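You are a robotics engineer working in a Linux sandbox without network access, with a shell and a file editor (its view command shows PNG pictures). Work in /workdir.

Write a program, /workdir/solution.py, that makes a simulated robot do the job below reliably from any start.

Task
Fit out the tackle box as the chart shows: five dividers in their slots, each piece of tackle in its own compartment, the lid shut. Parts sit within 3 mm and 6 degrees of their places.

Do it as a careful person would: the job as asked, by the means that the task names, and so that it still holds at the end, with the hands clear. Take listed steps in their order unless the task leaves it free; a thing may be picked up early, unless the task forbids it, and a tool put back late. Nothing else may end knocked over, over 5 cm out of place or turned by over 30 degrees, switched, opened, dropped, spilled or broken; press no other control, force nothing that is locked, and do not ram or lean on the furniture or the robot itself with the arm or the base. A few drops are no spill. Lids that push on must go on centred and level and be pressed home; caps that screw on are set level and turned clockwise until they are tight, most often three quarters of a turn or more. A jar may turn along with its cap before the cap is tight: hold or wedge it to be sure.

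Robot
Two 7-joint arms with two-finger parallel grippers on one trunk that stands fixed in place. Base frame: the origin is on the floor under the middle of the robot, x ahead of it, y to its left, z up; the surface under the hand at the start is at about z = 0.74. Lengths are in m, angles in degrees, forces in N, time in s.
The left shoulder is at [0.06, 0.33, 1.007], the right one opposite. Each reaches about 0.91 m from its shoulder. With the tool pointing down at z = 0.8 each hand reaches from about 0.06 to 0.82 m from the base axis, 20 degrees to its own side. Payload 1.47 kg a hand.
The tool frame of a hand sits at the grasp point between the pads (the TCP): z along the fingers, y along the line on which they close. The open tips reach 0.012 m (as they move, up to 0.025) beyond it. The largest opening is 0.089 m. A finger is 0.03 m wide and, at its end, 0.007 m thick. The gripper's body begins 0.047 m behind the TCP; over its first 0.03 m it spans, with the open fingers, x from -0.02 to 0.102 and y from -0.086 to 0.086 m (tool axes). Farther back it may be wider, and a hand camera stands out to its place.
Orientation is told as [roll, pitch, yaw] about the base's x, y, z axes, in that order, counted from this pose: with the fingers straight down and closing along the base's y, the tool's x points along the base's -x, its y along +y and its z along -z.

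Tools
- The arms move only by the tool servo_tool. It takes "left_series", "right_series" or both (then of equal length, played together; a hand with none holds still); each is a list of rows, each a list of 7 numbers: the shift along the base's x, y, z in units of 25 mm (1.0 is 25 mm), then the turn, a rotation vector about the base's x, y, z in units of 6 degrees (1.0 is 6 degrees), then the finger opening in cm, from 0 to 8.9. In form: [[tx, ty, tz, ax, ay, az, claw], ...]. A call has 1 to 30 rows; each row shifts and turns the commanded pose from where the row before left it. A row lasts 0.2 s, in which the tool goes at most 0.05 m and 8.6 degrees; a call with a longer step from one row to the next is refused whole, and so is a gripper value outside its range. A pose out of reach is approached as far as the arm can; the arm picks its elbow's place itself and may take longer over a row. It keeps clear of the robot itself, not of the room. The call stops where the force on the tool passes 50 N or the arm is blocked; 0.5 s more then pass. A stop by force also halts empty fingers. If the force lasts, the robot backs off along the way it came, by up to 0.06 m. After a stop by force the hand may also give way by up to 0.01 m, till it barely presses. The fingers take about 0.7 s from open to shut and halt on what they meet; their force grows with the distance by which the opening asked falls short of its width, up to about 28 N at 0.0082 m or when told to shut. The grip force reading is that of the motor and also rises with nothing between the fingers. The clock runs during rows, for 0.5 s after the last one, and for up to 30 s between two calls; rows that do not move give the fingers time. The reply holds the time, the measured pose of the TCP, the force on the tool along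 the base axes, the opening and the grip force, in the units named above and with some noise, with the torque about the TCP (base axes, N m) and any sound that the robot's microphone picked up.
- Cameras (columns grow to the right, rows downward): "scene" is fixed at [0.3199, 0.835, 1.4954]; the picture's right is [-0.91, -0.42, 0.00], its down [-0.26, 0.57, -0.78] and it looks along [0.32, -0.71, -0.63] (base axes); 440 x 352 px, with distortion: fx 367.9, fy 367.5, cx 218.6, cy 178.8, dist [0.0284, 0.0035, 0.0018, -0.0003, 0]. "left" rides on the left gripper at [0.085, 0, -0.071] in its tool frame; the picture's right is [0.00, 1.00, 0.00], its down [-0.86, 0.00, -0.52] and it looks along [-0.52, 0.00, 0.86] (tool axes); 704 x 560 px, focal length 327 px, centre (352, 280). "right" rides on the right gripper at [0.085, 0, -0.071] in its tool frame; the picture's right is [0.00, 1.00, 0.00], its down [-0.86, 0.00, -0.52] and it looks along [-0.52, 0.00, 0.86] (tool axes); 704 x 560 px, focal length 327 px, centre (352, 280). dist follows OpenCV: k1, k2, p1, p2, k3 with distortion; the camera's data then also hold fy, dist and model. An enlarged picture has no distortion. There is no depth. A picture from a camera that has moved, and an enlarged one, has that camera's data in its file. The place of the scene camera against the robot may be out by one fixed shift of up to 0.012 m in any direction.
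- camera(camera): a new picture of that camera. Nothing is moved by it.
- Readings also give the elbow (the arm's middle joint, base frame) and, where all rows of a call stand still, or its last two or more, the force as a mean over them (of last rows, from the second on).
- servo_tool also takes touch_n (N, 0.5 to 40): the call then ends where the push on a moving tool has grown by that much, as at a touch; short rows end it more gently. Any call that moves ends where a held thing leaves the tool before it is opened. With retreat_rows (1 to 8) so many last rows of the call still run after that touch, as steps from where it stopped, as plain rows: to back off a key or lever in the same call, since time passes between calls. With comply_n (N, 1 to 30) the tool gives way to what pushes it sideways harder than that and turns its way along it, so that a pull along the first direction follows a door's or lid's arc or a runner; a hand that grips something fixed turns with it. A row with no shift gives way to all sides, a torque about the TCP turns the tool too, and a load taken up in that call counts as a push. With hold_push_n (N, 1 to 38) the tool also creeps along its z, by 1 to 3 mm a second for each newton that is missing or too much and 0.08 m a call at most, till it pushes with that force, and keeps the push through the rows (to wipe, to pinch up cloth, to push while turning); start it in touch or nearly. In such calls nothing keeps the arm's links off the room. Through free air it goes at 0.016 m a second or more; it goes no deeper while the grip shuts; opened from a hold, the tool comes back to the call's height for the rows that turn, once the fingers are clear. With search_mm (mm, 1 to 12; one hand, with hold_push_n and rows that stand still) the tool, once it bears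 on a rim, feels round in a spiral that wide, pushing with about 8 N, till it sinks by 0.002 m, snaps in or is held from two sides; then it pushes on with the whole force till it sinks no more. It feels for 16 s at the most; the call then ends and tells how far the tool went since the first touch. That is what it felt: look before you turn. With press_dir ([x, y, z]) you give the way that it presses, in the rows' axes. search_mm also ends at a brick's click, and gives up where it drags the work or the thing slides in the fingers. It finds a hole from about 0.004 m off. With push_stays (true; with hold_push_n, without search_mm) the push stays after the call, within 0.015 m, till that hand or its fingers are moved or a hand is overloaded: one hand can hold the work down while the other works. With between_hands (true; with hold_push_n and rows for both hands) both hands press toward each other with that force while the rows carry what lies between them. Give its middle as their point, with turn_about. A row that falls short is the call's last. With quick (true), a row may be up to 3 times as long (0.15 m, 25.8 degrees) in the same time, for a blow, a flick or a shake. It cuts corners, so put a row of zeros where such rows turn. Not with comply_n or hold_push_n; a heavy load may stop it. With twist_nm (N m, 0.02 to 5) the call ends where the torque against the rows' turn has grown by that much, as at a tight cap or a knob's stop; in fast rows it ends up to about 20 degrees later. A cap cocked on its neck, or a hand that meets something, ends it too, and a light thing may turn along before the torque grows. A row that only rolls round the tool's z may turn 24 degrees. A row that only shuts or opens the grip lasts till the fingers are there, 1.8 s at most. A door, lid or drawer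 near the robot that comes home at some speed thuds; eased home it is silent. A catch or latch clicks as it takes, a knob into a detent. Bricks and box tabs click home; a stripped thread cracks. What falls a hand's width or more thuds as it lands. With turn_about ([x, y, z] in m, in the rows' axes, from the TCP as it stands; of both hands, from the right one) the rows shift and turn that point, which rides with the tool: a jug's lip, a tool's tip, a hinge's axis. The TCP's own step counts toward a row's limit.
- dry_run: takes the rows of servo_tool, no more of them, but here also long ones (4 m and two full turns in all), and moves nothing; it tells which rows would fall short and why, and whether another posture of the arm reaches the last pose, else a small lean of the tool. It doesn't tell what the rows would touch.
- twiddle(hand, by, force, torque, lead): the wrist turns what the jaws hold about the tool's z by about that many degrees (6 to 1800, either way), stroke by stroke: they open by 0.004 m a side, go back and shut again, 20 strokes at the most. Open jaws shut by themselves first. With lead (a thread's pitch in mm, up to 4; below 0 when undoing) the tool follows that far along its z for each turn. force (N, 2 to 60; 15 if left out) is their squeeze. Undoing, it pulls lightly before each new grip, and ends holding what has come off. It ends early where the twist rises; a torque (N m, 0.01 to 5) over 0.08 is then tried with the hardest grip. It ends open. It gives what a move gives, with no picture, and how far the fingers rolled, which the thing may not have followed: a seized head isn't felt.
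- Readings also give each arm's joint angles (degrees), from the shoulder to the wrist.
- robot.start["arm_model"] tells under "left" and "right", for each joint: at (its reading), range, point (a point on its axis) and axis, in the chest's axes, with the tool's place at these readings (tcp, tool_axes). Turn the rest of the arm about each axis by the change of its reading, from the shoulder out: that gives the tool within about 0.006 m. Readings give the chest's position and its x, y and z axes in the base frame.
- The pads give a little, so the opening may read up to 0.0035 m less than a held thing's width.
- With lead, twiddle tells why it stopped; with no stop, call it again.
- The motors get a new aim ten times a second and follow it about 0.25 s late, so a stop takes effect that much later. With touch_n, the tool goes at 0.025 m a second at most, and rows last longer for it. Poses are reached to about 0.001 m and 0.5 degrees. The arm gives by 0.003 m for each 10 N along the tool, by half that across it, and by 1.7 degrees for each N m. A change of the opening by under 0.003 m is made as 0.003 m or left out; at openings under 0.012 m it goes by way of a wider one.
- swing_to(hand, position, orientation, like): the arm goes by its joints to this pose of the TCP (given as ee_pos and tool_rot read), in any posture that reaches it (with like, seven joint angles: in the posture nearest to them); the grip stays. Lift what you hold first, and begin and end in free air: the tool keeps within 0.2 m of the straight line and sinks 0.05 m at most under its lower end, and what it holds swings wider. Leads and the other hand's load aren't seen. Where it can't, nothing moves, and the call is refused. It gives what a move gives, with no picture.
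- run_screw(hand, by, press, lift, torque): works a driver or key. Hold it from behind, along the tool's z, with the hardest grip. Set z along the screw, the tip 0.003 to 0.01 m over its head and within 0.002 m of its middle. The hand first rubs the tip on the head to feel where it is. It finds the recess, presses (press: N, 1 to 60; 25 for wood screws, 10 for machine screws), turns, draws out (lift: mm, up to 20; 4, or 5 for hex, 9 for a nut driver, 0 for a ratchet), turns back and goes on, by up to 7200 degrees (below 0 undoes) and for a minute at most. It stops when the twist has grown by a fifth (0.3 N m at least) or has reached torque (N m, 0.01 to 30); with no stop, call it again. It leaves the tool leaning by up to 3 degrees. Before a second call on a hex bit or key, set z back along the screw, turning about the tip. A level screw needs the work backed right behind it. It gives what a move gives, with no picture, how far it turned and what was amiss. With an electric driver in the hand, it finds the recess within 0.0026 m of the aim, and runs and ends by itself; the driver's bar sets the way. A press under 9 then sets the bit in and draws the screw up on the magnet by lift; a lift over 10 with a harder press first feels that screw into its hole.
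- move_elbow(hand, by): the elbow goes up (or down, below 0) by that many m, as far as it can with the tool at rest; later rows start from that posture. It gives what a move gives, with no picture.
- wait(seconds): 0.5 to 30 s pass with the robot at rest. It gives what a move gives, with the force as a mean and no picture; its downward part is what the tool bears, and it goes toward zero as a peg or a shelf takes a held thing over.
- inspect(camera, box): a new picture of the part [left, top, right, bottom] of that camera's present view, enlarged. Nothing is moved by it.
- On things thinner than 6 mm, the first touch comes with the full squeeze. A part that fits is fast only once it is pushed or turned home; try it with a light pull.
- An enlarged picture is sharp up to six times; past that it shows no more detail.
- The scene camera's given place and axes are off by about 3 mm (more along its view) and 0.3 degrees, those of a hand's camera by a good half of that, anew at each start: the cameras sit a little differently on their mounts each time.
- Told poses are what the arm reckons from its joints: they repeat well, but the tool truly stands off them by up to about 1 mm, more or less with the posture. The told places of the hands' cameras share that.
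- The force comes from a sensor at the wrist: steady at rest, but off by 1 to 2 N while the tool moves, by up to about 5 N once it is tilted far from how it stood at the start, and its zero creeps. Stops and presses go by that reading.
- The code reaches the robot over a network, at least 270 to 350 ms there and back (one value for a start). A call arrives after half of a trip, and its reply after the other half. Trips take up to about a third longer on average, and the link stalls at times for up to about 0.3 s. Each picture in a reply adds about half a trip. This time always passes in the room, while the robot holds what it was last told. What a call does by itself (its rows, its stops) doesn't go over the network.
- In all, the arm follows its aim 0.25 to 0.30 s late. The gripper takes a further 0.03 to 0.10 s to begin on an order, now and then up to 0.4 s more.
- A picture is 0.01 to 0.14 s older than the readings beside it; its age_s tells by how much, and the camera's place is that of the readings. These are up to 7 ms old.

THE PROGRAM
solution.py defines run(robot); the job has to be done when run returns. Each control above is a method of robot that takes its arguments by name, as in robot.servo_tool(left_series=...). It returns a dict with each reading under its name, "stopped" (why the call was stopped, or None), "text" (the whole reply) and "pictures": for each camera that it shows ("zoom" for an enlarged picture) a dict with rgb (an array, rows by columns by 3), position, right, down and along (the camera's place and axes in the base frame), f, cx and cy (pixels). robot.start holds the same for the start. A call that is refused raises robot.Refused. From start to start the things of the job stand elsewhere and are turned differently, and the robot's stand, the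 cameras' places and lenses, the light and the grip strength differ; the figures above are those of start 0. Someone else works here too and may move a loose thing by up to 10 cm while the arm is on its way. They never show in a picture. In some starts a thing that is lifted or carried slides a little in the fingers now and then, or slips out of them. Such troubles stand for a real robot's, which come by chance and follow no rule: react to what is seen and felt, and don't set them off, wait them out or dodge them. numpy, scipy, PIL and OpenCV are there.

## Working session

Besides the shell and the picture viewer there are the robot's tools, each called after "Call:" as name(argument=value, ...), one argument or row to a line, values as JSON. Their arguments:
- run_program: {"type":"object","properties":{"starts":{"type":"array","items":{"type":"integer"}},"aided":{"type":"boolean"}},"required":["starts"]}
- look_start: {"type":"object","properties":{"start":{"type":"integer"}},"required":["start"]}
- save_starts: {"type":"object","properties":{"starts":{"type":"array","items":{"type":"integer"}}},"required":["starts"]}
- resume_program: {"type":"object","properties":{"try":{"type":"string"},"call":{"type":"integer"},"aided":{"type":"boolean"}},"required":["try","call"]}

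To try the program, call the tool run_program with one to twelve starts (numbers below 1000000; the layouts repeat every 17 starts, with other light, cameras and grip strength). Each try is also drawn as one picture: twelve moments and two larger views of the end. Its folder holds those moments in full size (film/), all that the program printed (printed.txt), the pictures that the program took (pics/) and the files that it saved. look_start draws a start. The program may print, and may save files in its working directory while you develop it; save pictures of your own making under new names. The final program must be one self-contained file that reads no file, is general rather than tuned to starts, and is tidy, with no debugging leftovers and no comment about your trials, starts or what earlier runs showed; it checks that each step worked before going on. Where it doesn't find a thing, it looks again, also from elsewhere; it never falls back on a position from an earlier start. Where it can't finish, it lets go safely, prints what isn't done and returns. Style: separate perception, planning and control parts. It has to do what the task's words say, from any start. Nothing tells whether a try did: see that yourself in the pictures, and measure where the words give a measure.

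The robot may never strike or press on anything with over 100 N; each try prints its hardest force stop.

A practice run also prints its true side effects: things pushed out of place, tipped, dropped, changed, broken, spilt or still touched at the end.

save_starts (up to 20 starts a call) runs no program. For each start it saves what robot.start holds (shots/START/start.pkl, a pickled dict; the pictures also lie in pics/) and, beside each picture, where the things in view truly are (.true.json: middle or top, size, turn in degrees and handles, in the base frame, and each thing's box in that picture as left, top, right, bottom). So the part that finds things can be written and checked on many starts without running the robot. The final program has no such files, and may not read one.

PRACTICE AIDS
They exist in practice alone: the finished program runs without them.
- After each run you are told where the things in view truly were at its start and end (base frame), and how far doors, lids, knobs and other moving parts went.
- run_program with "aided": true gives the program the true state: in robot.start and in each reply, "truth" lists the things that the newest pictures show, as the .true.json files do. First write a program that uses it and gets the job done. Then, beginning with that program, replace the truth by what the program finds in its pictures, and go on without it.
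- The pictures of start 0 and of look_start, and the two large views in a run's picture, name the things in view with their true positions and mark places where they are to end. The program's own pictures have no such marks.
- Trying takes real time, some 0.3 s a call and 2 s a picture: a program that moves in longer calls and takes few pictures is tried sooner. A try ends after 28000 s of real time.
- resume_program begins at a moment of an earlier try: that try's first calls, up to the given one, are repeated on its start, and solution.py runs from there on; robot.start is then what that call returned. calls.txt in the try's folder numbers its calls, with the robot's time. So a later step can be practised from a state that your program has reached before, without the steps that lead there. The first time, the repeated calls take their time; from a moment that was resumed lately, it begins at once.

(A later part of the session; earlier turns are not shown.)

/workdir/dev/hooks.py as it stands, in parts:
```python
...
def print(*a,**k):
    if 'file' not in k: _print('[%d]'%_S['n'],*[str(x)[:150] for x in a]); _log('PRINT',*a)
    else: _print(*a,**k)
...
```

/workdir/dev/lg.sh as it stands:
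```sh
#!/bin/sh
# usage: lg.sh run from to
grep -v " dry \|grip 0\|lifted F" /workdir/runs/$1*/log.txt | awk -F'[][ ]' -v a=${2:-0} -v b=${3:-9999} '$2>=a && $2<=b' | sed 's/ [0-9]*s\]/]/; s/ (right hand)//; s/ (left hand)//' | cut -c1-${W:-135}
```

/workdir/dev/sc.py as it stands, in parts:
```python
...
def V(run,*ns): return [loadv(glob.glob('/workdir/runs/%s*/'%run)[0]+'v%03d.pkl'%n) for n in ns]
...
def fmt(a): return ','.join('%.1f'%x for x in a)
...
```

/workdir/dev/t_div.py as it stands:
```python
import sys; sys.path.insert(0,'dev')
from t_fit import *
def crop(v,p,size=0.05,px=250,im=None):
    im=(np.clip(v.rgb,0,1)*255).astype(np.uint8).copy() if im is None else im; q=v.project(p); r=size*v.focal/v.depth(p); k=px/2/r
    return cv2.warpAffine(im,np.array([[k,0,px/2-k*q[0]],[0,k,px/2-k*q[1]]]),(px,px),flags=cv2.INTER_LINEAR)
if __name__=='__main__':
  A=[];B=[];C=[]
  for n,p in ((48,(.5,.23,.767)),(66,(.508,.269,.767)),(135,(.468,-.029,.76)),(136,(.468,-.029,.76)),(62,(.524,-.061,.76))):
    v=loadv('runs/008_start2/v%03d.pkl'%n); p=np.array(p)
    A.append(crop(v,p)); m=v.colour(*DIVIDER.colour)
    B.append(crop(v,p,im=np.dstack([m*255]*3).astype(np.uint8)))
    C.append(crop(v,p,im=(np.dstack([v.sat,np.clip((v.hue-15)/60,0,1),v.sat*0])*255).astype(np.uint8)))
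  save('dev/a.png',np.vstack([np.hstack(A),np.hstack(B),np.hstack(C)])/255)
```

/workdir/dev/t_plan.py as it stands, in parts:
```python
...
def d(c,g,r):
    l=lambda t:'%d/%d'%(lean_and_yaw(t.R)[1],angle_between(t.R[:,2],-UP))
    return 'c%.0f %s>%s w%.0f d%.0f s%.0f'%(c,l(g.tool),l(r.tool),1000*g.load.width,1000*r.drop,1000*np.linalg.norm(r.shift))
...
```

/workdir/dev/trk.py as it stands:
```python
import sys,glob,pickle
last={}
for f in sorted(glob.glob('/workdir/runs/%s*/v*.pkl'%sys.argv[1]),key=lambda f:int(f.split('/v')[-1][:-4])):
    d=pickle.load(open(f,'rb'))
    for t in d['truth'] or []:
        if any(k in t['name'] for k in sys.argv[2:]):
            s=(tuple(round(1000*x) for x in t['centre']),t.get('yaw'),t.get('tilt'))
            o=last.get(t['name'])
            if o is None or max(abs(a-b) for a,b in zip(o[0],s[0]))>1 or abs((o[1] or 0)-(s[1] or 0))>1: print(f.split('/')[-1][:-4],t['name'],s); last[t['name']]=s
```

Call:
run_program(
  starts=[4,12,13,15],
  aided=true,
)

```text
start 4: the program ran to its end; ended at 1185 s after 612 calls; force stops 0; side effects: none; picture: runs/025_start4/film.png
truly, at the start (base frame, m): tackle box middle [0.533, 0.057, 0.758], turned -84.0 degrees; yellow divider middle [0.515, 0.396, 0.767], turned -103.0 degrees; yellow divider middle [0.506, 0.357, 0.767], turned -103.0 degrees; yellow divider middle [0.497, 0.318, 0.767], turned -103.0 degrees; yellow divider middle [0.488, 0.279, 0.767], turned -103.0 degrees; yellow divider middle [0.479, 0.24, 0.767], turned -103.0 degrees; green minnow lure middle [0.459, -0.401, 0.748], turned 147.0 degrees; pink pencil lure middle [0.49, -0.185, 0.76], turned -90.0 degrees; orange crank lure middle [0.48, -0.304, 0.76], turned -90.0 degrees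; red popper lure middle [0.381, -0.097, 0.748], turned -162.0 degrees; bell sinker middle [0.533, -0.305, 0.763], turned -90.0 degrees; purple bead tub middle [0.585, -0.088, 0.753], turned -180.0 degrees; white float middle [0.589, -0.193, 0.76], turned -65.0 degrees; blue leader spool middle [0.663, -0.143, 0.748], turned -11.0 degrees; tackle board middle [0.515, -0.235, 0.75], turned -90.0 degrees; tackle box lid middle [0.667, 0.071, 0.847], turned to 125.0 degrees (shut 0.0, open 125.0)
truly, at the end (base frame, m): tackle box middle [0.536, 0.049, 0.758], turned -84.0 degrees; yellow divider middle [0.475, 0.118, 0.759], turned -84.0 degrees; yellow divider middle [0.532, 0.086, 0.759], turned -84.0 degrees; yellow divider middle [0.59, 0.054, 0.759], turned 96.0 degrees; yellow divider middle [0.487, 0.005, 0.759], turned -84.0 degrees; yellow divider middle [0.544, -0.026, 0.759], turned -84.0 degrees; green minnow lure middle [0.583, 0.112, 0.752], turned -85.0 degrees; pink pencil lure middle [0.597, 0.002, 0.752], turned -84.0 degrees; orange crank lure middle [0.527, 0.123, 0.752], turned -76.0 degrees; red popper lure middle [0.538, 0.031, 0.752], turned -83.0 degrees; purple bead tub middle [0.471, 0.137, 0.755], turned 88.0 degrees; white float middle [0.481, 0.063, 0.752], turned -84.0 degrees; blue leader spool middle [0.491, -0.032, 0.752], turned 25.0 degrees; divider board middle [0.496, 0.312, 0.75], turned -102.0 degrees; tackle board middle [0.515, -0.235, 0.75], turned -90.0 degrees
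truly, parts that move: tackle box lid turns from 0 (shut) to 125 (open) degrees: 125 at the start, -0 to 125 on the way, -0 at the end
[92] Setback: the divider slipped out.
[122] Setback: the fingers missed the divider.
[143] Setback: the fingers missed the divider.
[166] Setback: the fingers missed the divider.
[169] box moved 4,-8,-0
[191] set down divider 400,29,742
[206] Setback: the fingers missed the divider.
[224] set down divider 400,29,758
[544] set down bead tub 400,31,756
END min -1,0,1 y-1 t0 | pen 2,4,1 y0 t0 | cra -1,-2,1 y8 t0 | pop 0,1,1 y1 t0 | bea -1,-1,1 t0 | flo 1,1,0 y0 t19 | lea 1,0,1 t0 lid [-0.0]
[612] The tackle box is fitted out and shut.
calls 612 t 1184.9 real 575

start 12: the program ran to its end; ended at 1449 s after 735 calls; force stops 0; side effects: none; picture: runs/025_start12/film.png
truly, at the start (base frame, m): tackle box middle [0.57, 0.017, 0.758], turned -93.0 degrees; yellow divider middle [0.566, 0.338, 0.767], turned -92.0 degrees; yellow divider middle [0.564, 0.298, 0.767], turned -92.0 degrees; yellow divider middle [0.563, 0.258, 0.767], turned -92.0 degrees; yellow divider middle [0.561, 0.218, 0.767], turned -92.0 degrees; yellow divider middle [0.56, 0.178, 0.767], turned -92.0 degrees; green minnow lure middle [0.723, -0.165, 0.748], turned -32.0 degrees; pink pencil lure middle [0.54, -0.235, 0.76], turned -90.0 degrees; orange crank lure middle [0.53, -0.354, 0.76], turned -90.0 degrees; red popper lure middle [0.709, -0.313, 0.748], turned 81.0 degrees; bell sinker middle [0.583, -0.355, 0.763], turned -90.0 degrees; purple bead tub middle [0.411, -0.241, 0.751], turned 105.0 degrees; white float middle [0.434, -0.383, 0.751], turned -175.0 degrees; blue leader spool middle [0.624, -0.426, 0.748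], turned 40.0 degrees; divider board middle [0.563, 0.258, 0.75], turned -92.0 degrees; tackle box lid middle [0.705, 0.01, 0.847], turned to 125.0 degrees (shut 0.0, open 125.0)
truly, at the end (base frame, m): tackle box middle [0.568, 0.018, 0.758], turned -94.0 degrees; yellow divider middle [0.52, 0.097, 0.759], turned -94.0 degrees; yellow divider middle [0.571, 0.055, 0.759], turned -94.0 degrees; yellow divider middle [0.622, 0.014, 0.759], turned 86.0 degrees; yellow divider middle [0.512, -0.016, 0.759], turned -94.0 degrees; yellow divider middle [0.563, -0.058, 0.759], turned -94.0 degrees; green minnow lure middle [0.627, 0.073, 0.752], turned -96.0 degrees; pink pencil lure middle [0.619, -0.041, 0.752], turned -93.0 degrees; orange crank lure middle [0.573, 0.093, 0.752], turned -91.0 degrees; red popper lure middle [0.568, 0.0, 0.752], turned -94.0 degrees; purple bead tub middle [0.523, 0.116, 0.755], turned -147.0 degrees; white float middle [0.517, 0.04, 0.752], turned -92.0 degrees; blue leader spool middle [0.509, -0.054, 0.752], turned 111.0 degrees; tackle board middle [0.565, -0.285, 0.75], turned -90.0 degrees; divider board middle [0.563, 0.258, 0.75], turned -92.0 degrees
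truly, parts that move: tackle box lid turns from 0 (shut) to 125 (open) degrees: 125 at the start, -0 to 125 on the way, -0 at the end
[318] Setback: the float has moved.
[403] Setback: the float has moved.
[418] Setback: the float has moved.
[436] Setback: the float has moved.
[471] Setback: the float has moved.
[514] set down bead tub 431,20,753
[536] set down bead tub 430,21,755
[585] Setback: the float has moved.
[598] Setback: the float has moved.
[611] Setback: the float has moved.
[624] Setback: the float has moved.
[637] Setback: the float has moved.
[672] Setback: the float has moved.
END min 1,2,1 y-2 t0 | pen 1,2,1 y1 t0 | cra -0,-1,1 y3 t0 | pop 1,1,1 y0 t0 | bea 2,-0,1 t0 | flo 2,-0,0 y2 t19 | lea 0,0,1 t0 lid [-0.0]
[735] The tackle box is fitted out and shut.
calls 735 t 1448.5 real 708

start 13: the program ran to its end; ended at 2491 s after 937 calls; force stops 0; side effects: none; picture: runs/025_start13/film.png
truly, at the start (base frame, m): tackle box middle [0.635, 0.07, 0.758], turned -99.0 degrees; yellow divider middle [0.624, 0.396, 0.767], turned -89.0 degrees; yellow divider middle [0.624, 0.356, 0.767], turned -89.0 degrees; yellow divider middle [0.625, 0.316, 0.767], turned -89.0 degrees; yellow divider middle [0.625, 0.276, 0.767], turned -89.0 degrees; yellow divider middle [0.625, 0.236, 0.767], turned -89.0 degrees; green minnow lure middle [0.473, -0.232, 0.748], turned -120.0 degrees; pink pencil lure middle [0.588, -0.162, 0.76], turned -89.0 degrees; orange crank lure middle [0.579, -0.281, 0.76], turned -89.0 degrees; red popper lure middle [0.456, -0.044, 0.748], turned 119.0 degrees; bell sinker middle [0.632, -0.281, 0.763], turned -89.0 degrees; purple bead tub middle [0.702, -0.224, 0.763], turned -108.0 degrees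; white float middle [0.709, -0.352, 0.748], turned -145.0 degrees; blue leader spool middle [0.518, -0.333, 0.758], turned 172.0 degrees; tackle board middle [0.614, -0.212, 0.75], turned -89.0 degrees; tackle box lid middle [0.768, 0.05, 0.847], turned to 125.0 degrees (shut 0.0, open 125.0)
truly, at the end (base frame, m): tackle box middle [0.631, 0.07, 0.758], turned -97.0 degrees; yellow divider middle [0.588, 0.152, 0.759], turned -97.0 degrees; yellow divider middle [0.636, 0.107, 0.759], turned -97.0 degrees; yellow divider middle [0.685, 0.063, 0.759], turned 82.0 degrees; yellow divider middle [0.573, 0.04, 0.759], turned -97.0 degrees; yellow divider middle [0.621, -0.005, 0.759], turned -97.0 degrees; green minnow lure middle [0.592, 0.091, 0.754], turned -100.0 degrees; pink pencil lure middle [0.679, 0.009, 0.752], turned -97.0 degrees; orange crank lure middle [0.652, 0.15, 0.752], turned -89.0 degrees; red popper lure middle [0.631, 0.052, 0.752], turned -100.0 degrees; bell sinker middle [0.619, -0.024, 0.755], turned -161.0 degrees; purple bead tub middle [0.591, 0.175, 0.755], turned -17.0 degrees; white float middle [0.565, 0.1, 0.752], turned -97.0 degrees; blue leader spool middle [0.567, 0.002, 0.752], turned 74.0 degrees; divider board middle [0.628, 0.305, 0.75], turned -80.0 degrees; tackle board middle [0.614, -0.212, 0.75], turned -89.0 degrees
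truly, parts that move: tackle box lid turns from 0 (shut) to 125 (open) degrees: 125 at the start, 125 to 125 on the way, 125 at the end
ke the minnow was found.
[671] shove minnow False
[671] shove minnow False
[671] Setback: no way to take the minnow was found.
[677] shove minnow False
[677] shove minnow False
[677] Setback: no way to take the minnow was found.
[690] shove minnow False
[690] shove minnow False
[690] Setback: no way to take the minnow was found.
[696] shove minnow False
[696] shove minnow False
[696] Setback: no way to take the minnow was found.
[709] shove minnow False
[709] shove minnow False
[709] Setback: no way to take the minnow was found.
[715] shove minnow False
[715] shove minnow False
[715] Setback: no way to take the minnow was found.
[728] shove minnow False
[728] shove minnow False
[728] Setback: no way to take the minnow was found.
[735] shove minnow False
[735] shove minnow False
[735] Setback: no way to take the minnow was found.
[794] shove minnow False
[794] shove minnow False
[794] Setback: no way to take the minnow was found.
[800] shove minnow False
[800] shove minnow False
[800] Setback: no way to take the minnow was found.
[813] shove minnow False
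[813] shove minnow False
[813] Setback: no way to take the minnow was found.
[819] shove minnow False
[819] shove minnow False
[819] Setback: no way to take the minnow was found.
[832] shove minnow False
[832] shove minnow False
[832] Setback: no way to take the minnow was found.
[838] shove minnow False
[838] shove minnow False
[838] Setback: no way to take the minnow was found.
[851] shove minnow False
[851] shove minnow False
[851] Setback: no way to take the minnow was found.
[857] shove minnow False
[857] shove minnow False
[857] Setback: no way to take the minnow was found.
[870] shove minnow False
[870] shove minnow False
[870] Setback: no way to take the minnow was found.
[876] shove minnow False
[876] shove minnow False
[876] Setback: no way to take the minnow was found.
[889] shove minnow False
[889] shove minnow False
[889] Setback: no way to take the minnow was found.
[895] shove minnow False
[895] shove minnow False
[895] Setback: no way to take the minnow was found.
[908] shove minnow False
[908] shove minnow False
[908] Setback: no way to take the minnow was found.
[915] shove minnow False
[915] shove minnow False
[915] Setback: no way to take the minnow was found.
END min -95,-41,3 y-3 t90 | pen 1,3,1 y0 t0 | cra 11,6,1 y8 t180 | pop 2,1,1 y-3 t0 | sin -0,0,0 t0 | bea 2,4,1 t0 | flo -15,3,0 y0 t115 | lea -1,1,1 t0 lid [125.0]
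[937] Not done: the minnow; the lid.
calls 937 t 2491.2 real 1712

start 15: the program ran to its end; ended at 1159 s after 584 calls; force stops 0; side effects: none; picture: runs/025_start15/film.png
truly, at the start (base frame, m): tackle box middle [0.631, -0.041, 0.758], turned -110.0 degrees; yellow divider middle [0.615, 0.3, 0.767], turned -90.0 degrees; yellow divider middle [0.615, 0.26, 0.767], turned -90.0 degrees; yellow divider middle [0.615, 0.22, 0.767], turned -90.0 degrees; yellow divider middle [0.615, 0.18, 0.767], turned -90.0 degrees; yellow divider middle [0.615, 0.14, 0.767], turned -90.0 degrees; green minnow lure middle [0.479, -0.428, 0.748], turned -90.0 degrees; pink pencil lure middle [0.59, -0.285, 0.76], turned -90.0 degrees; orange crank lure middle [0.58, -0.404, 0.76], turned -90.0 degrees; red popper lure middle [0.746, -0.366, 0.748], turned 95.0 degrees; bell sinker middle [0.633, -0.405, 0.763], turned -90.0 degrees; purple bead tub middle [0.464, -0.145, 0.751], turned -125.0 degrees; white float middle [0.776, -0.233, 0.748], turned -29.0 degrees; blue leader spool middle [0.53, -0.335, 0.76], turned -128.0 degrees; tackle board middle [0.615, -0.335, 0.75], turned -90.0 degrees; tackle box lid middle [0.758, -0.087, 0.847], turned to 125.0 degrees (shut 0.0, open 125.0)
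truly, at the end (base frame, m): tackle box middle [0.619, -0.036, 0.758], turned -111.0 degrees; yellow divider middle [0.596, 0.054, 0.759], turned -111.0 degrees; yellow divider middle [0.633, -0.001, 0.759], turned -111.0 degrees; yellow divider middle [0.67, -0.055, 0.759], turned 69.0 degrees; yellow divider middle [0.556, -0.053, 0.759], turned -111.0 degrees; yellow divider middle [0.592, -0.107, 0.759], turned -111.0 degrees; green minnow lure middle [0.691, 0.0, 0.752], turned -113.0 degrees; pink pencil lure middle [0.651, -0.108, 0.752], turned -112.0 degrees; orange crank lure middle [0.646, 0.035, 0.752], turned -111.0 degrees; red popper lure middle [0.612, -0.053, 0.752], turned -112.0 degrees; purple bead tub middle [0.601, 0.071, 0.755], turned 169.0 degrees; white float middle [0.576, -0.001, 0.752], turned -111.0 degrees; blue leader spool middle [0.542, -0.088, 0.752], turned -14.0 degrees; tackle board middle [0.615, -0.335, 0.75], turned -90.0 degrees; divider board middle [0.617, 0.227, 0.75], turned -80.0 degrees
truly, parts that move: tackle box lid turns from 0 (shut) to 125 (open) degrees: 125 at the start, -0 to 125 on the way, -0 at the end
[62] Setback: the divider can't be put down as it sits in the fingers.
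[66] set down divider 500,-1,756
[131] Setback: the divider has moved.
[145] Setback: the divider slipped out.
[151] shove divider False
[151] shove divider False
[151] Setback: no way to take the divider was found.
[181] Setback: the divider has moved.
[215] Setback: the divider has moved.
[448] shove popper True
[493] set down float 500,-1,748
[555] box moved -5,4,0
[572] Setback: the right hand didn't arrive: the arm fell short.
END min 0,2,1 y-2 t0 | pen 2,1,1 y-1 t0 | cra -0,-0,1 y0 t0 | pop -0,0,1 y-1 t0 | bea -1,-1,1 t0 | flo 1,-2,0 y0 t19 | lea 1,-0,1 t0 lid [-0.0]
[584] The tackle box is fitted out and shut.
calls 584 t 1159.3 real 563
```

```bash
cd /workdir; W=150 dev/lg.sh 025_start13 40 480 | grep -v "slot (\|picked\|unwound" | head -120
```

```text
[42] choose divider 6s left 624,235,791 y-180 l0 open 21/3.0 -> 624,-5,783 y171 l0 drop 0 shift 0
[44] confirm True m0.79 err 0,-1,1 yaw -0 tilt 0/0
[55] in_hand True err -1,-0,0 yaw -1 tilt 0/0 moved 0.8mm 1.1deg gap 0.0028
[56] let go 623,-5,783 y172 l0 drop 1 F [-0.1, 0.3, 1.3]
[63] choose divider 0s left 624,275,791 y-180 l0 open 21/3.0 -> 574,39,783 y171 l0 drop 0 shift 0
[65] confirm True m0.80 err 1,-0,1 yaw -0 tilt 1/0
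[74] in_hand True err -0,-1,1 yaw -1 tilt 0/0 moved 1.1mm 0.6deg gap 0.0028
[75]   reply ["stopped in row 27: the force on the tool changed by as much as was asked; the commanded pose now lies on the row's l
[75] let go 575,40,784 y172 l0 drop 1 F [-0.4, 0.4, 0.6]
[82] choose divider 0s left 624,315,791 y-180 l0 open 21/3.0 -> 686,60,783 y-9 l0 drop 0 shift 0
[84] confirm False m0.84 err -1,3,-0 yaw -1 tilt 0/6
[84] PRINT Setback: the divider has moved.
[90] inspect True divider m0.70 err -2,-1,-0 yaw 3 tilt 0/6  [87, 90]
[91] choose divider 0s left 623,311,791 y-176 l0 open 21/3.0 -> 686,60,783 y-9 l0 drop 0 shift 0
[93] confirm True m0.74 err 0,-1,-0 yaw 4 tilt 6/6
[104] in_hand True err -1,0,-0 yaw 1 tilt 1/1 moved 1.4mm 1.1deg gap 0.0028
[105] let go 687,61,783 y-10 l1 drop 0 F [0.4, 0.1, 0.4]
[112] choose divider 0s left 624,356,791 y-179 l0 open 21/3.0 -> 638,106,783 y171 l0 drop 0 shift 0
[114] confirm False m0.79 err 3,9,-0 yaw -3 tilt 0/7
[114] PRINT Setback: the divider has moved.
[120] inspect True divider m0.65 err -0,-1,-1 yaw 4 tilt 0/7  [117, 120]
[121] choose divider 0s left 621,346,791 y-172 l0 open 21/3.0 -> 638,106,783 y171 l0 drop 0 shift 0
[123] confirm True m0.72 err 1,-1,-0 yaw 5 tilt 6/7
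[134] in_hand True err -1,-1,-0 yaw -1 tilt 1/1 moved 1.7mm 1.2deg gap 0.0028
[135] let go 639,106,783 y172 l1 drop 1 F [0.2, -0.1, 0.6]
[142] choose divider 0s left 623,396,791 y180 l0 open 21/3.0 -> 590,151,783 y171 l0 drop 0 shift 0
[144] confirm False m0.82 err 12,15,-0 yaw -10 tilt 0/10
[144] PRINT Setback: the divider has moved.
[150] inspect True divider m0.56 err -1,-1,-12 yaw 6 tilt 0/10  [147, 150]
[150] choose divider 0s None
[150] choose divider 0s None
[150] choose divider 0s None
[153]   reply ["stopped in row 9: the force on the tool changed by as much as was asked; the commanded pose now lies on the row's li
[154] PRINT shove divider True
[164] survey left False div 0.79 board 614,-211,746 rack 628,305,746
[165] choose divider 2s left 609,384,791 y-171 l0 open 21/3.0 -> 590,151,783 y171 l0 drop 0 shift 0
[167] confirm True m0.79 err -0,-1,1 yaw 0 tilt 0/0
[176] in_hand True err -1,-1,0 yaw -1 tilt 1/0 moved 1.3mm 1.8deg gap 0.0028
[177] let go 590,151,783 y173 l1 drop 1 F [0.0, -0.6, 0.9]
[189] inspect True minnow m0.88 err -1,-1,0 yaw 0 tilt 0/0  [186, 189]
[193] choose minnow 7s left 456,-261,769 y60 l8 open 31/12.6 -> 686,83,777 y81 l11 drop 5 shift 2
[195] confirm True m0.84 err -0,-1,0 yaw 0 tilt 0/0
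[200] PRINT Setback: the right hand can't get where it should.
[202] let go 485,48,769 y82 l8 drop 0 F [-0.3, -0.3, 1.4]
[204] PRINT set down minnow 490,80,748
[210] inspect True minnow m0.87 err 1,-2,0 yaw 0 tilt 0/0  [207, 210]
[214] choose minnow 4s left 484,44,767 y-97 l0 open 31/12.6 -> 686,82,772 y-98 l7 drop 2 shift 0
[217] confirm True m0.89 err 0,-2,0 yaw 0 tilt 0/0
[225]   reply ['stopped in row 1: the held thing left the tool; the commanded pose is now the measured one']
[225] PRINT Setback: the minnow slipped out.
[237] inspect False minnow m0.00 err -1,-2,0 yaw -0 tilt 3/90 OFF -103,-44 y-14 []
[248] survey right False min 0.63 board 614,-211,746 rack 628,305,746
[260] inspect False minnow m0.63 err -3,-3,2 yaw 2 tilt 8/90 OFF -103,-45 y-12 []
[276] survey left False min 0.63 board 614,-211,746 rack 628,304,746
[283] inspect True minnow m0.58 err -1,-3,-3 yaw -1 tilt 0/90 OFF -102,-45 y-15 [279, 283]
[283] choose minnow 7s None
[290] inspect True pencil m0.88 err 0,-0,0 yaw -0 tilt 0/0  [286, 290]
[296] choose pencil 9s right 589,-204,779 y-89 l0 open 34/15.5 -> 669,-35,777 y-98 l7 drop 6 shift 3
[298] confirm True m0.90 err 0,-0,0 yaw -0 tilt 0/0
[309] in_hand True err -0,-0,-1 yaw -1 tilt 7/7 moved 0.0mm 0.0deg gap 0.0151
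[310] let go 670,-34,774 y-98 l7 drop 3 F [0.3, 0.6, -0.6]
[318] inspect True pencil m0.80 err -0,-0,-0 yaw -0 tilt 0/0 OFF 2,3 y0 [315, 318]
[324] inspect True crank m0.85 err -0,2,0 yaw 0 tilt 0/0  [321, 324]
[327] choose crank 8s left 579,-289,783 y91 l34 open 40/22.0 -> 641,135,785 y82 l34 drop 10 shift 0
[329] confirm True m0.87 err -1,0,0 yaw -0 tilt 0/0
[335] PRINT Setback: the right hand can't get where it should.
[337]   reply ["stopped in row 6: the force on the tool changed by as much as was asked; the commanded pose now lies on the row's li
[337] let go 498,77,772 y81 l22 drop 0 F [0.0, -0.2, 1.0]
[339] PRINT set down crank 500,91,751
[345] inspect True crank m0.89 err -2,-0,-0 yaw 0 tilt 0/0  [342, 345]
[349] choose crank 9s left 495,73,767 y82 l0 open 40/22.1 -> 639,122,781 y81 l0 drop 10 shift 2
[353] confirm True m0.89 err -2,-0,-0 yaw 0 tilt 0/0
[360]   reply ['stopped in row 1: the held thing left the tool; the commanded pose is now the measured one']
[363] PRINT Setback: the crank slipped out.
[372] inspect True crank m0.78 err -2,-3,-4 yaw -1 tilt 0/90  [369, 372]
[372] choose crank 7s None
[381] inspect True popper m0.90 err 1,1,0 yaw 0 tilt 0/0  [377, 381]
[387] choose popper 5s right 440,-13,767 y119 l0 open 32/14.3 -> 623,15,771 y-99 l0 drop 0 shift 0
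[389] confirm True m0.89 err 0,1,0 yaw 0 tilt 0/0
[400] in_hand True err -1,0,-0 yaw 2 tilt 0/0 moved 0.0mm 0.0deg gap 0.0132
[401] let go 625,16,772 y-98 l0 drop 0 F [0.2, 0.4, -0.7]
[409] inspect True popper m0.71 err -0,-3,-0 yaw -1 tilt 0/0 OFF 2,-2 y-4 [406, 409]
[415] inspect True sinker m0.86 err 0,-1,1 yaw 0 tilt 0/0  [412, 415]
[418] choose sinker 3s right 632,-282,783 y150 l0 open 40/22.3 -> 618,-25,784 y82 l0 drop 10 shift 0
[420] confirm True m0.86 err 0,-0,1 yaw 0 tilt 0/0
[431] in_hand False err -1,0,0 yaw 0 tilt 0/0 moved 0.0mm 0.0deg gap 0.0221
[432] let go 618,-26,783 y81 l0 drop 9 F [0.5, 0.3, -1.4]
[441] inspect True sinker m0.68 err -3,1,-0 yaw 0 tilt 91/0 OFF -4,0 y-35 [438, 441]
[441] choose sinker 2s None
[447] inspect True bead tub m0.91 err -0,0,0 yaw 0 tilt 0/0  [444, 447]
[448] choose bead tub 1s right 701,-225,796 y-135 l8 open 44/26.0 -> 592,171,800 y82 l8 drop 12 shift 0
[450] confirm True m0.93 err -0,-0,0 yaw 0 tilt 0/0
[456] PRINT Setback: the fingers missed the bead tub.
[462] inspect True bead tub m0.90 err -0,-0,0 yaw 0 tilt 0/0  [459, 462]
[463] choose bead tub 1s right 651,-267,796 y165 l8 open 44/26.0 -> 592,171,800 y-98 l8 drop 12 shift 0
[465] confirm True m0.91 err -0,0,0 yaw 0 tilt 0/0
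[476] in_hand True err 0,0,0 yaw 0 tilt 7/7 moved 0.0mm 0.0deg gap 0.0252
[477] let go 592,167,798 y-98 l15 drop 10 F [0.5, 0.1, -1.2]
```

```bash
cd /workdir; sed -n '93,104p;217,226p;353,363p' runs/025_start13/calls.txt | tr '\n' ';'; echo; python3 dev/trk.py 025_start13 "divider board" "tackle box" | grep -v lid; cat > /tmp/a.py <<'EOF'
import sys; sys.path.insert(0,'/workdir/dev')
from sc import *
for n in range(217,228):
    try: v=V('025_start13',n)[0]
    except Exception: continue
    print(n,v.side,fmt(v.d['tool'][0]*1000),[(t['centre'],t['tilt']) for t in v.d['truth'] if 'minnow' in t['name']])
for n in range(353,366):
    try: v=V('025_start13',n)[0]
    except Exception: continue
    print(n,v.side,fmt(v.d['tool'][0]*1000),[(t['centre'],t['tilt']) for t in v.d['truth'] if 'crank' in t['name']])
EOF
python3 /tmp/a.py; grep "picked" runs/025_start13/log.txt | awk '{printf "%s %s; ",$1,$5}'
```

```text
93 185.0 s camera;94 186.7 s servo_tool;95 189.0 s servo_tool;96 191.1 s servo_tool;97 192.6 s servo_tool;98 194.7 s servo_tool;99 201.0 s servo_tool;100 201.3 s camera;101 203.1 s servo_tool;102 203.4 s camera;103 204.0 s camera;104 204.6 s inspect;217 428.8 s camera;218 430.4 s servo_tool;219 432.7 s servo_tool;220 435.0 s servo_tool;221 436.4 s servo_tool;222 438.5 s servo_tool;223 440.1 s servo_tool;224 440.4 s camera;225 441.6 s servo_tool;226 442.0 s dry_run;353 721.7 s camera;354 723.4 s servo_tool;355 725.7 s servo_tool;356 727.8 s servo_tool;357 729.2 s servo_tool;358 731.4 s servo_tool;359 731.8 s dry_run;360 732.6 s servo_tool;361 739.6 s servo_tool;362 742.2 s servo_tool;363 743.7 s servo_tool;
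v003 tackle box ((635, 70, 758), -99.0, 0)
v003 divider board ((625, 316, 750), -89.0, 0)
v051 divider board ((625, 314, 750), -89.0, 0)
v100 divider board ((624, 309, 750), -86.0, 0)
v109 tackle box ((633, 69, 758), -99.0, 0)
v130 divider board ((628, 305, 750), -80.0, 0)
v772 tackle box ((631, 70, 758), -97.0, 0)
217 left 484.5,43.8,833.0 [([0.488, 0.081, 0.748], 0)]
224 right 483.6,-121.2,933.3 [([0.592, 0.109, 0.766], 41)]
353 left 495.8,73.6,832.2 [([0.5, 0.095, 0.748], 0)]
[49 0.0028; [70 0.0028; [98 0.0028; [128 0.0028; [172 0.0028; [200 0.012; [222 0.0115; [303 0.0151; [334 0.0221; [358 0.0179; [394 0.0132; [425 0.0221; [470 0.0252; [533 0.0171; [567 0.0417; [755 0.0129; 
```

```bash
cd /workdir; cat > solution.py <<'EOF'
def run(robot):
    def T(tag):
        r=robot.camera(camera='left'); print(tag,[(t['centre'],t['tilt'],t['yaw']) for t in r['truth'] if 'crank' in t['name']])
    def S(rows,**k):
        r=robot.servo_tool(left_series=rows,**k); print('  ',r['left_ee_pos'],r['left_finger_gap'],r['left_grip_force'],r['left_ft_force'],r['stopped'])
    print(robot.start['left_ee_pos'],robot.start['left_finger_gap']); T('start')
    S([[0,0,0,0,0,0,0]]); T('shut')
    S([[0,0,0,0,0,0,0]]*5); T('wait')
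    S([[0,0,.3,0,0,0,0]]*2); T('up')
    S([[0,0,.4,0,0,0,0]]*4); T('up')
    S([[0,0,0,0,0,0,0]]*15); T('wait')
EOF
```

```text
(no output)
```

Call:
resume_program(
  try="025_start13",
  call=356,
  aided=true,
)

```text
start 13: the program ran to its end; ended at 738 s after 11 calls; force stops 0; side effects: none; picture: runs/026_start13/film.png
truly, at the start (base frame, m): tackle box middle [0.635, 0.07, 0.758], turned -99.0 degrees; yellow divider middle [0.624, 0.396, 0.767], turned -89.0 degrees; yellow divider middle [0.624, 0.356, 0.767], turned -89.0 degrees; yellow divider middle [0.625, 0.316, 0.767], turned -89.0 degrees; yellow divider middle [0.625, 0.276, 0.767], turned -89.0 degrees; yellow divider middle [0.625, 0.236, 0.767], turned -89.0 degrees; green minnow lure middle [0.473, -0.232, 0.748], turned -120.0 degrees; pink pencil lure middle [0.588, -0.162, 0.76], turned -89.0 degrees; orange crank lure middle [0.579, -0.281, 0.76], turned -89.0 degrees; red popper lure middle [0.456, -0.044, 0.748], turned 119.0 degrees; bell sinker middle [0.632, -0.281, 0.763], turned -89.0 degrees; purple bead tub middle [0.702, -0.224, 0.763], turned -108.0 degrees; white float middle [0.709, -0.352, 0.748], turned -145.0 degrees; blue leader spool middle [0.518, -0.333, 0.758], turned 172.0 degrees; tackle board middle [0.614, -0.212, 0.75], turned -89.0 degrees; tackle box lid middle [0.768, 0.05, 0.847], turned to 125.0 degrees (shut 0.0, open 125.0)
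truly, at the end (base frame, m): tackle box middle [0.632, 0.069, 0.758], turned -98.0 degrees; yellow divider middle [0.589, 0.151, 0.759], turned -98.0 degrees; yellow divider middle [0.638, 0.106, 0.759], turned -98.0 degrees; yellow divider middle [0.685, 0.061, 0.759], turned 81.0 degrees; yellow divider middle [0.573, 0.039, 0.759], turned -98.0 degrees; yellow divider middle [0.621, -0.006, 0.759], turned -98.0 degrees; green minnow lure middle [0.586, 0.09, 0.754], turned -112.0 degrees; pink pencil lure middle [0.679, 0.007, 0.752], turned -98.0 degrees; orange crank lure middle [0.495, 0.028, 0.748], turned -38.0 degrees; red popper lure middle [0.456, -0.044, 0.748], turned 119.0 degrees; bell sinker middle [0.632, -0.281, 0.763], turned -89.0 degrees; purple bead tub middle [0.702, -0.224, 0.763], turned -108.0 degrees; white float middle [0.709, -0.352, 0.748], turned -145.0 degrees; blue leader spool middle [0.518, -0.333, 0.758], turned 172.0 degrees; tackle box lid middle [0.765, 0.049, 0.847], turned to 125.0 degrees (shut 0.0, open 125.0); divider board middle [0.628, 0.305, 0.75], turned -80.0 degrees
truly, parts that move: tackle box lid turns from 0 (shut) to 125 (open) degrees: 125 at the start, 125 to 125 on the way, 125 at the end
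[0.4954, 0.0731, 0.7675] 0.0403
start [([0.5, 0.095, 0.748], 0, -98.0)]
   [0.4955, 0.0731, 0.7666] 0.0213 24.1 [-0.4, -0.2, 0.2] None
shut [([0.499, 0.096, 0.748], 0, -100.0)]
   [0.4955, 0.0731, 0.7667] 0.0213 24.0 [-0.4, -0.1, 0.2] None
wait [([0.499, 0.096, 0.748], 0, -100.0)]
   [0.4954, 0.0729, 0.7829] 0.0213 23.6 [0.1, -0.1, 0.2] None
up [([0.498, 0.096, 0.764], 0, -100.0)]
   [0.4956, 0.073, 0.8226] 0.012 2.6 [-0.4, 0.0, 0.4] None
up [([0.5, 0.028, 0.751], 175, -45.0)]
   [0.4954, 0.073, 0.8222] 0.0 18.3 [-0.3, -0.4, 0.3] stopped in row 1 (left hand): the held thing left the tool; the commanded pose is now the measured one
wait [([0.495, 0.028, 0.748], 180, -38.0)]
```

```bash
cd /workdir; W=140 dev/lg.sh 025_start4 80 226 | grep -v "slot (\|unwound"; echo; W=140 dev/lg.sh 025_start15 42 216 | grep -v "slot (\|unwound"
```

```text
[82] choose divider 0s left 495,317,791 y167 l0 open 21/3.0 -> 584,61,783 y6 l0 drop 0 shift 0
[84] confirm True m0.83 err -0,-0,1 yaw 1 tilt 1/0
[89] picked gap 0.0029
[92]   reply ['stopped in row 3: the held thing left the tool; the commanded pose is now the measured one']
[92] PRINT Setback: the divider slipped out.
[105] inspect True divider m0.91 err -2,-0,-0 yaw 89 tilt 90/90  [102, 105]
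[111] choose divider 0s None
[111] choose divider 0s None
[114] choose divider 3s left 522,55,784 y-175 l16 open 49/31.0 -> 401,33,769 y96 l15 drop 2 shift 0
[116] confirm True m0.89 err -1,0,2 yaw 90 tilt 90/90
[120]   reply ['stopped in row 1: the held thing left the tool; the commanded pose is now the measured one']
[122] PRINT Setback: the fingers missed the divider.
[128] inspect True divider m0.89 err -2,-1,0 yaw 90 tilt 90/90  [125, 128]
[134] choose divider 0s None
[134] choose divider 0s None
[135] choose divider 1s left 524,56,784 y6 l16 open 49/31.0 -> 401,32,769 y-84 l16 drop 2 shift 0
[137] confirm True m0.87 err -5,-1,4 yaw 90 tilt 90/90
[143] PRINT Setback: the fingers missed the divider.
[150] inspect True divider m0.91 err -1,-1,-1 yaw -90 tilt 90/90  [146, 150]
[157] choose divider 0s None
[157] choose divider 0s None
[158] choose divider 1s left 533,59,788 y-175 l16 open 43/31.0 -> 402,24,770 y96 l12 drop 2 shift 0
[160] confirm True m0.87 err -2,-1,-1 yaw -89 tilt 91/90
[166] PRINT Setback: the fingers missed the divider.
[169] PRINT box moved 4,-8,-0
[172] inspect True divider m0.88 err -1,-0,-0 yaw -89 tilt 91/90  [169, 172]
[179] choose divider 0s None
[179] choose divider 0s None
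[180] choose divider 1s left 536,46,789 y-175 l16 open 49/31.0 -> 402,13,769 y96 l15 drop 2 shift 0
[182] confirm True m0.88 err -1,-0,-0 yaw -88 tilt 90/90
[187] picked gap 0.0308
[189] let go 402,12,769 y96 l15 drop 2 F [0.4, -0.1, 0.3]
[191] PRINT set down divider 400,29,742
[197] inspect True divider m0.92 err -1,1,1 yaw -16 tilt 90/90  [194, 197]
[197] choose divider 1s None
[198] choose divider 1s left 381,27,766 y-175 l52 open 68/50.0 -> 376,27,774 y6 l38 drop 0 shift 0
[200] confirm True m0.90 err -1,-0,5 yaw -16 tilt 90/90
[206] PRINT Setback: the fingers missed the divider.
[212] inspect True divider m0.91 err -2,-0,1 yaw -16 tilt 90/90  [209, 212]
[212] choose divider 1s None
[213] choose divider 1s left 388,26,767 y6 l34 open 68/50.0 -> 374,27,767 y-174 l56 drop 0 shift 0
[215] confirm True m0.91 err -2,0,1 yaw -16 tilt 89/90
[220] picked gap 0.0499
[222]   reply ["stopped in row 6: the force on the tool changed by as much as was asked; the commanded pose now lies on the row's li
[222] let go 375,26,769 y-174 l56 drop 0 F [0.4, -0.9, 0.9]
[224] PRINT set down divider 400,29,758

[43] choose divider 6s left 618,140,793 y-180 l8 open 21/3.0 -> 607,-112,784 y160 l8 drop 0 shift 0
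[45] confirm True m0.68 err 3,0,1 yaw 0 tilt 2/0
[50] picked gap 0.0029
[56] in_hand True err 1,0,-0 yaw 1 tilt 1/0 moved 2.9mm 1.4deg gap 0.0029
[57]   reply ["stopped in row 27: the force on the tool changed by as much as was asked; the commanded pose now lies on the row's l
[62] in_hand True err 0,0,-0 yaw 1 tilt 0/1 moved 1.3mm 0.2deg gap 0.0029
[62] PRINT Setback: the divider can't be put down as it sits in the fingers.
[64] let go 502,2,781 y-112 l9 drop 0 F [-0.6, 0.3, 2.7]
[66] PRINT set down divider 500,-1,756
[79] inspect True divider m0.85 err -0,-0,1 yaw -1 tilt 0/0  [76, 79]
[84] choose divider 4s right 501,-1,779 y-113 l0 open 21/3.0 -> 607,-111,783 y160 l0 drop 0 shift 0
[86] confirm True m0.63 err -1,-0,1 yaw -0 tilt 0/0
[91] picked gap 0.0029
[97] in_hand True err -1,1,1 yaw -0 tilt 0/0 moved 0.6mm 0.6deg gap 0.0029
[98] let go 605,-112,783 y160 l0 drop 1 F [0.1, -0.4, 2.0]
[110] choose divider 4s left 617,180,791 y-180 l0 open 21/3.0 -> 567,-58,783 y160 l0 drop 0 shift 0
[112] confirm True m0.60 err 3,1,1 yaw -1 tilt 3/0
[117] picked gap 0.0029
[121] in_hand True err 1,-0,-0 yaw 1 tilt 0/0 moved 2.2mm 1.7deg gap 0.0029
[122] let go 570,-58,783 y158 l1 drop 0 F [-0.6, 1.0, 2.8]
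[129] choose divider 0s left 615,220,793 y180 l8 open 21/3.0 -> 683,-61,784 y-21 l8 drop 0 shift 0
[131] confirm False m0.82 err 1,-3,1 yaw 1 tilt 0/0
[131] PRINT Setback: the divider has moved.
[137] inspect True divider m0.71 err 1,1,1 yaw 4 tilt 0/0  [134, 137]
[138] choose divider 0s left 615,224,793 y-177 l8 open 21/3.0 -> 683,-61,784 y-21 l8 drop 0 shift 0
[140] confirm True m0.61 err 2,2,1 yaw 8 tilt 3/0
[145]   reply ['stopped in row 6: the held thing left the tool; the commanded pose is now the measured one']
[145] PRINT Setback: the divider slipped out.
[151] inspect True divider m0.64 err -2,2,-11 yaw 4 tilt 0/0  [148, 151]
[151] choose divider 0s None
[151] choose divider 0s None
[151] choose divider 0s None
[151] PRINT shove divider False
[151] PRINT shove divider False
[151] PRINT Setback: no way to take the divider was found.
[157] inspect True divider m0.75 err 2,1,1 yaw 2 tilt 0/0  [154, 157]
[158] choose divider 0s left 616,225,793 y-170 l8 open 21/3.0 -> 683,-61,784 y-21 l8 drop 0 shift 0
[160] confirm True m0.60 err 4,1,1 yaw -0 tilt 3/0
[165] picked gap 0.0029
[171] in_hand True err 0,-0,1 yaw -0 tilt 0/0 moved 3.7mm 0.3deg gap 0.0029
[172] let go 680,-59,785 y-21 l8 drop 1 F [0.4, -0.3, 2.2]
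[179] choose divider 0s left 616,260,791 y-180 l0 open 21/3.0 -> 646,-6,783 y159 l0 drop 0 shift 0
[181] confirm False m0.79 err 4,-8,-0 yaw -8 tilt 0/10
[181] PRINT Setback: the divider has moved.
[187] inspect True divider m0.67 err 1,3,-0 yaw 1 tilt 0/10  [184, 187]
[188] choose divider 0s left 613,271,791 y-171 l0 open 21/3.0 -> 646,-6,783 y159 l0 drop 0 shift 0
[190] confirm True m0.73 err 4,1,-0 yaw 2 tilt 8/10
[195] picked gap 0.0029
[201] in_hand True err 0,-0,-0 yaw 1 tilt 1/1 moved 3.6mm 1.3deg gap 0.0029
[205] in_hand True err 1,-0,0 yaw 1 tilt 0/0 moved 0.5mm 0.6deg gap 0.0029
[206] let go 647,-6,783 y158 l0 drop 1 F [-0.2, 0.2, 2.2]
[213] choose divider 0s left 617,300,791 y-180 l0 open 21/3.0 -> 609,50,783 y159 l0 drop 0 shift 0
[215] confirm False m0.86 err 9,-6,1 yaw -10 tilt 0/0
[215] PRINT Setback: the divider has moved.
```

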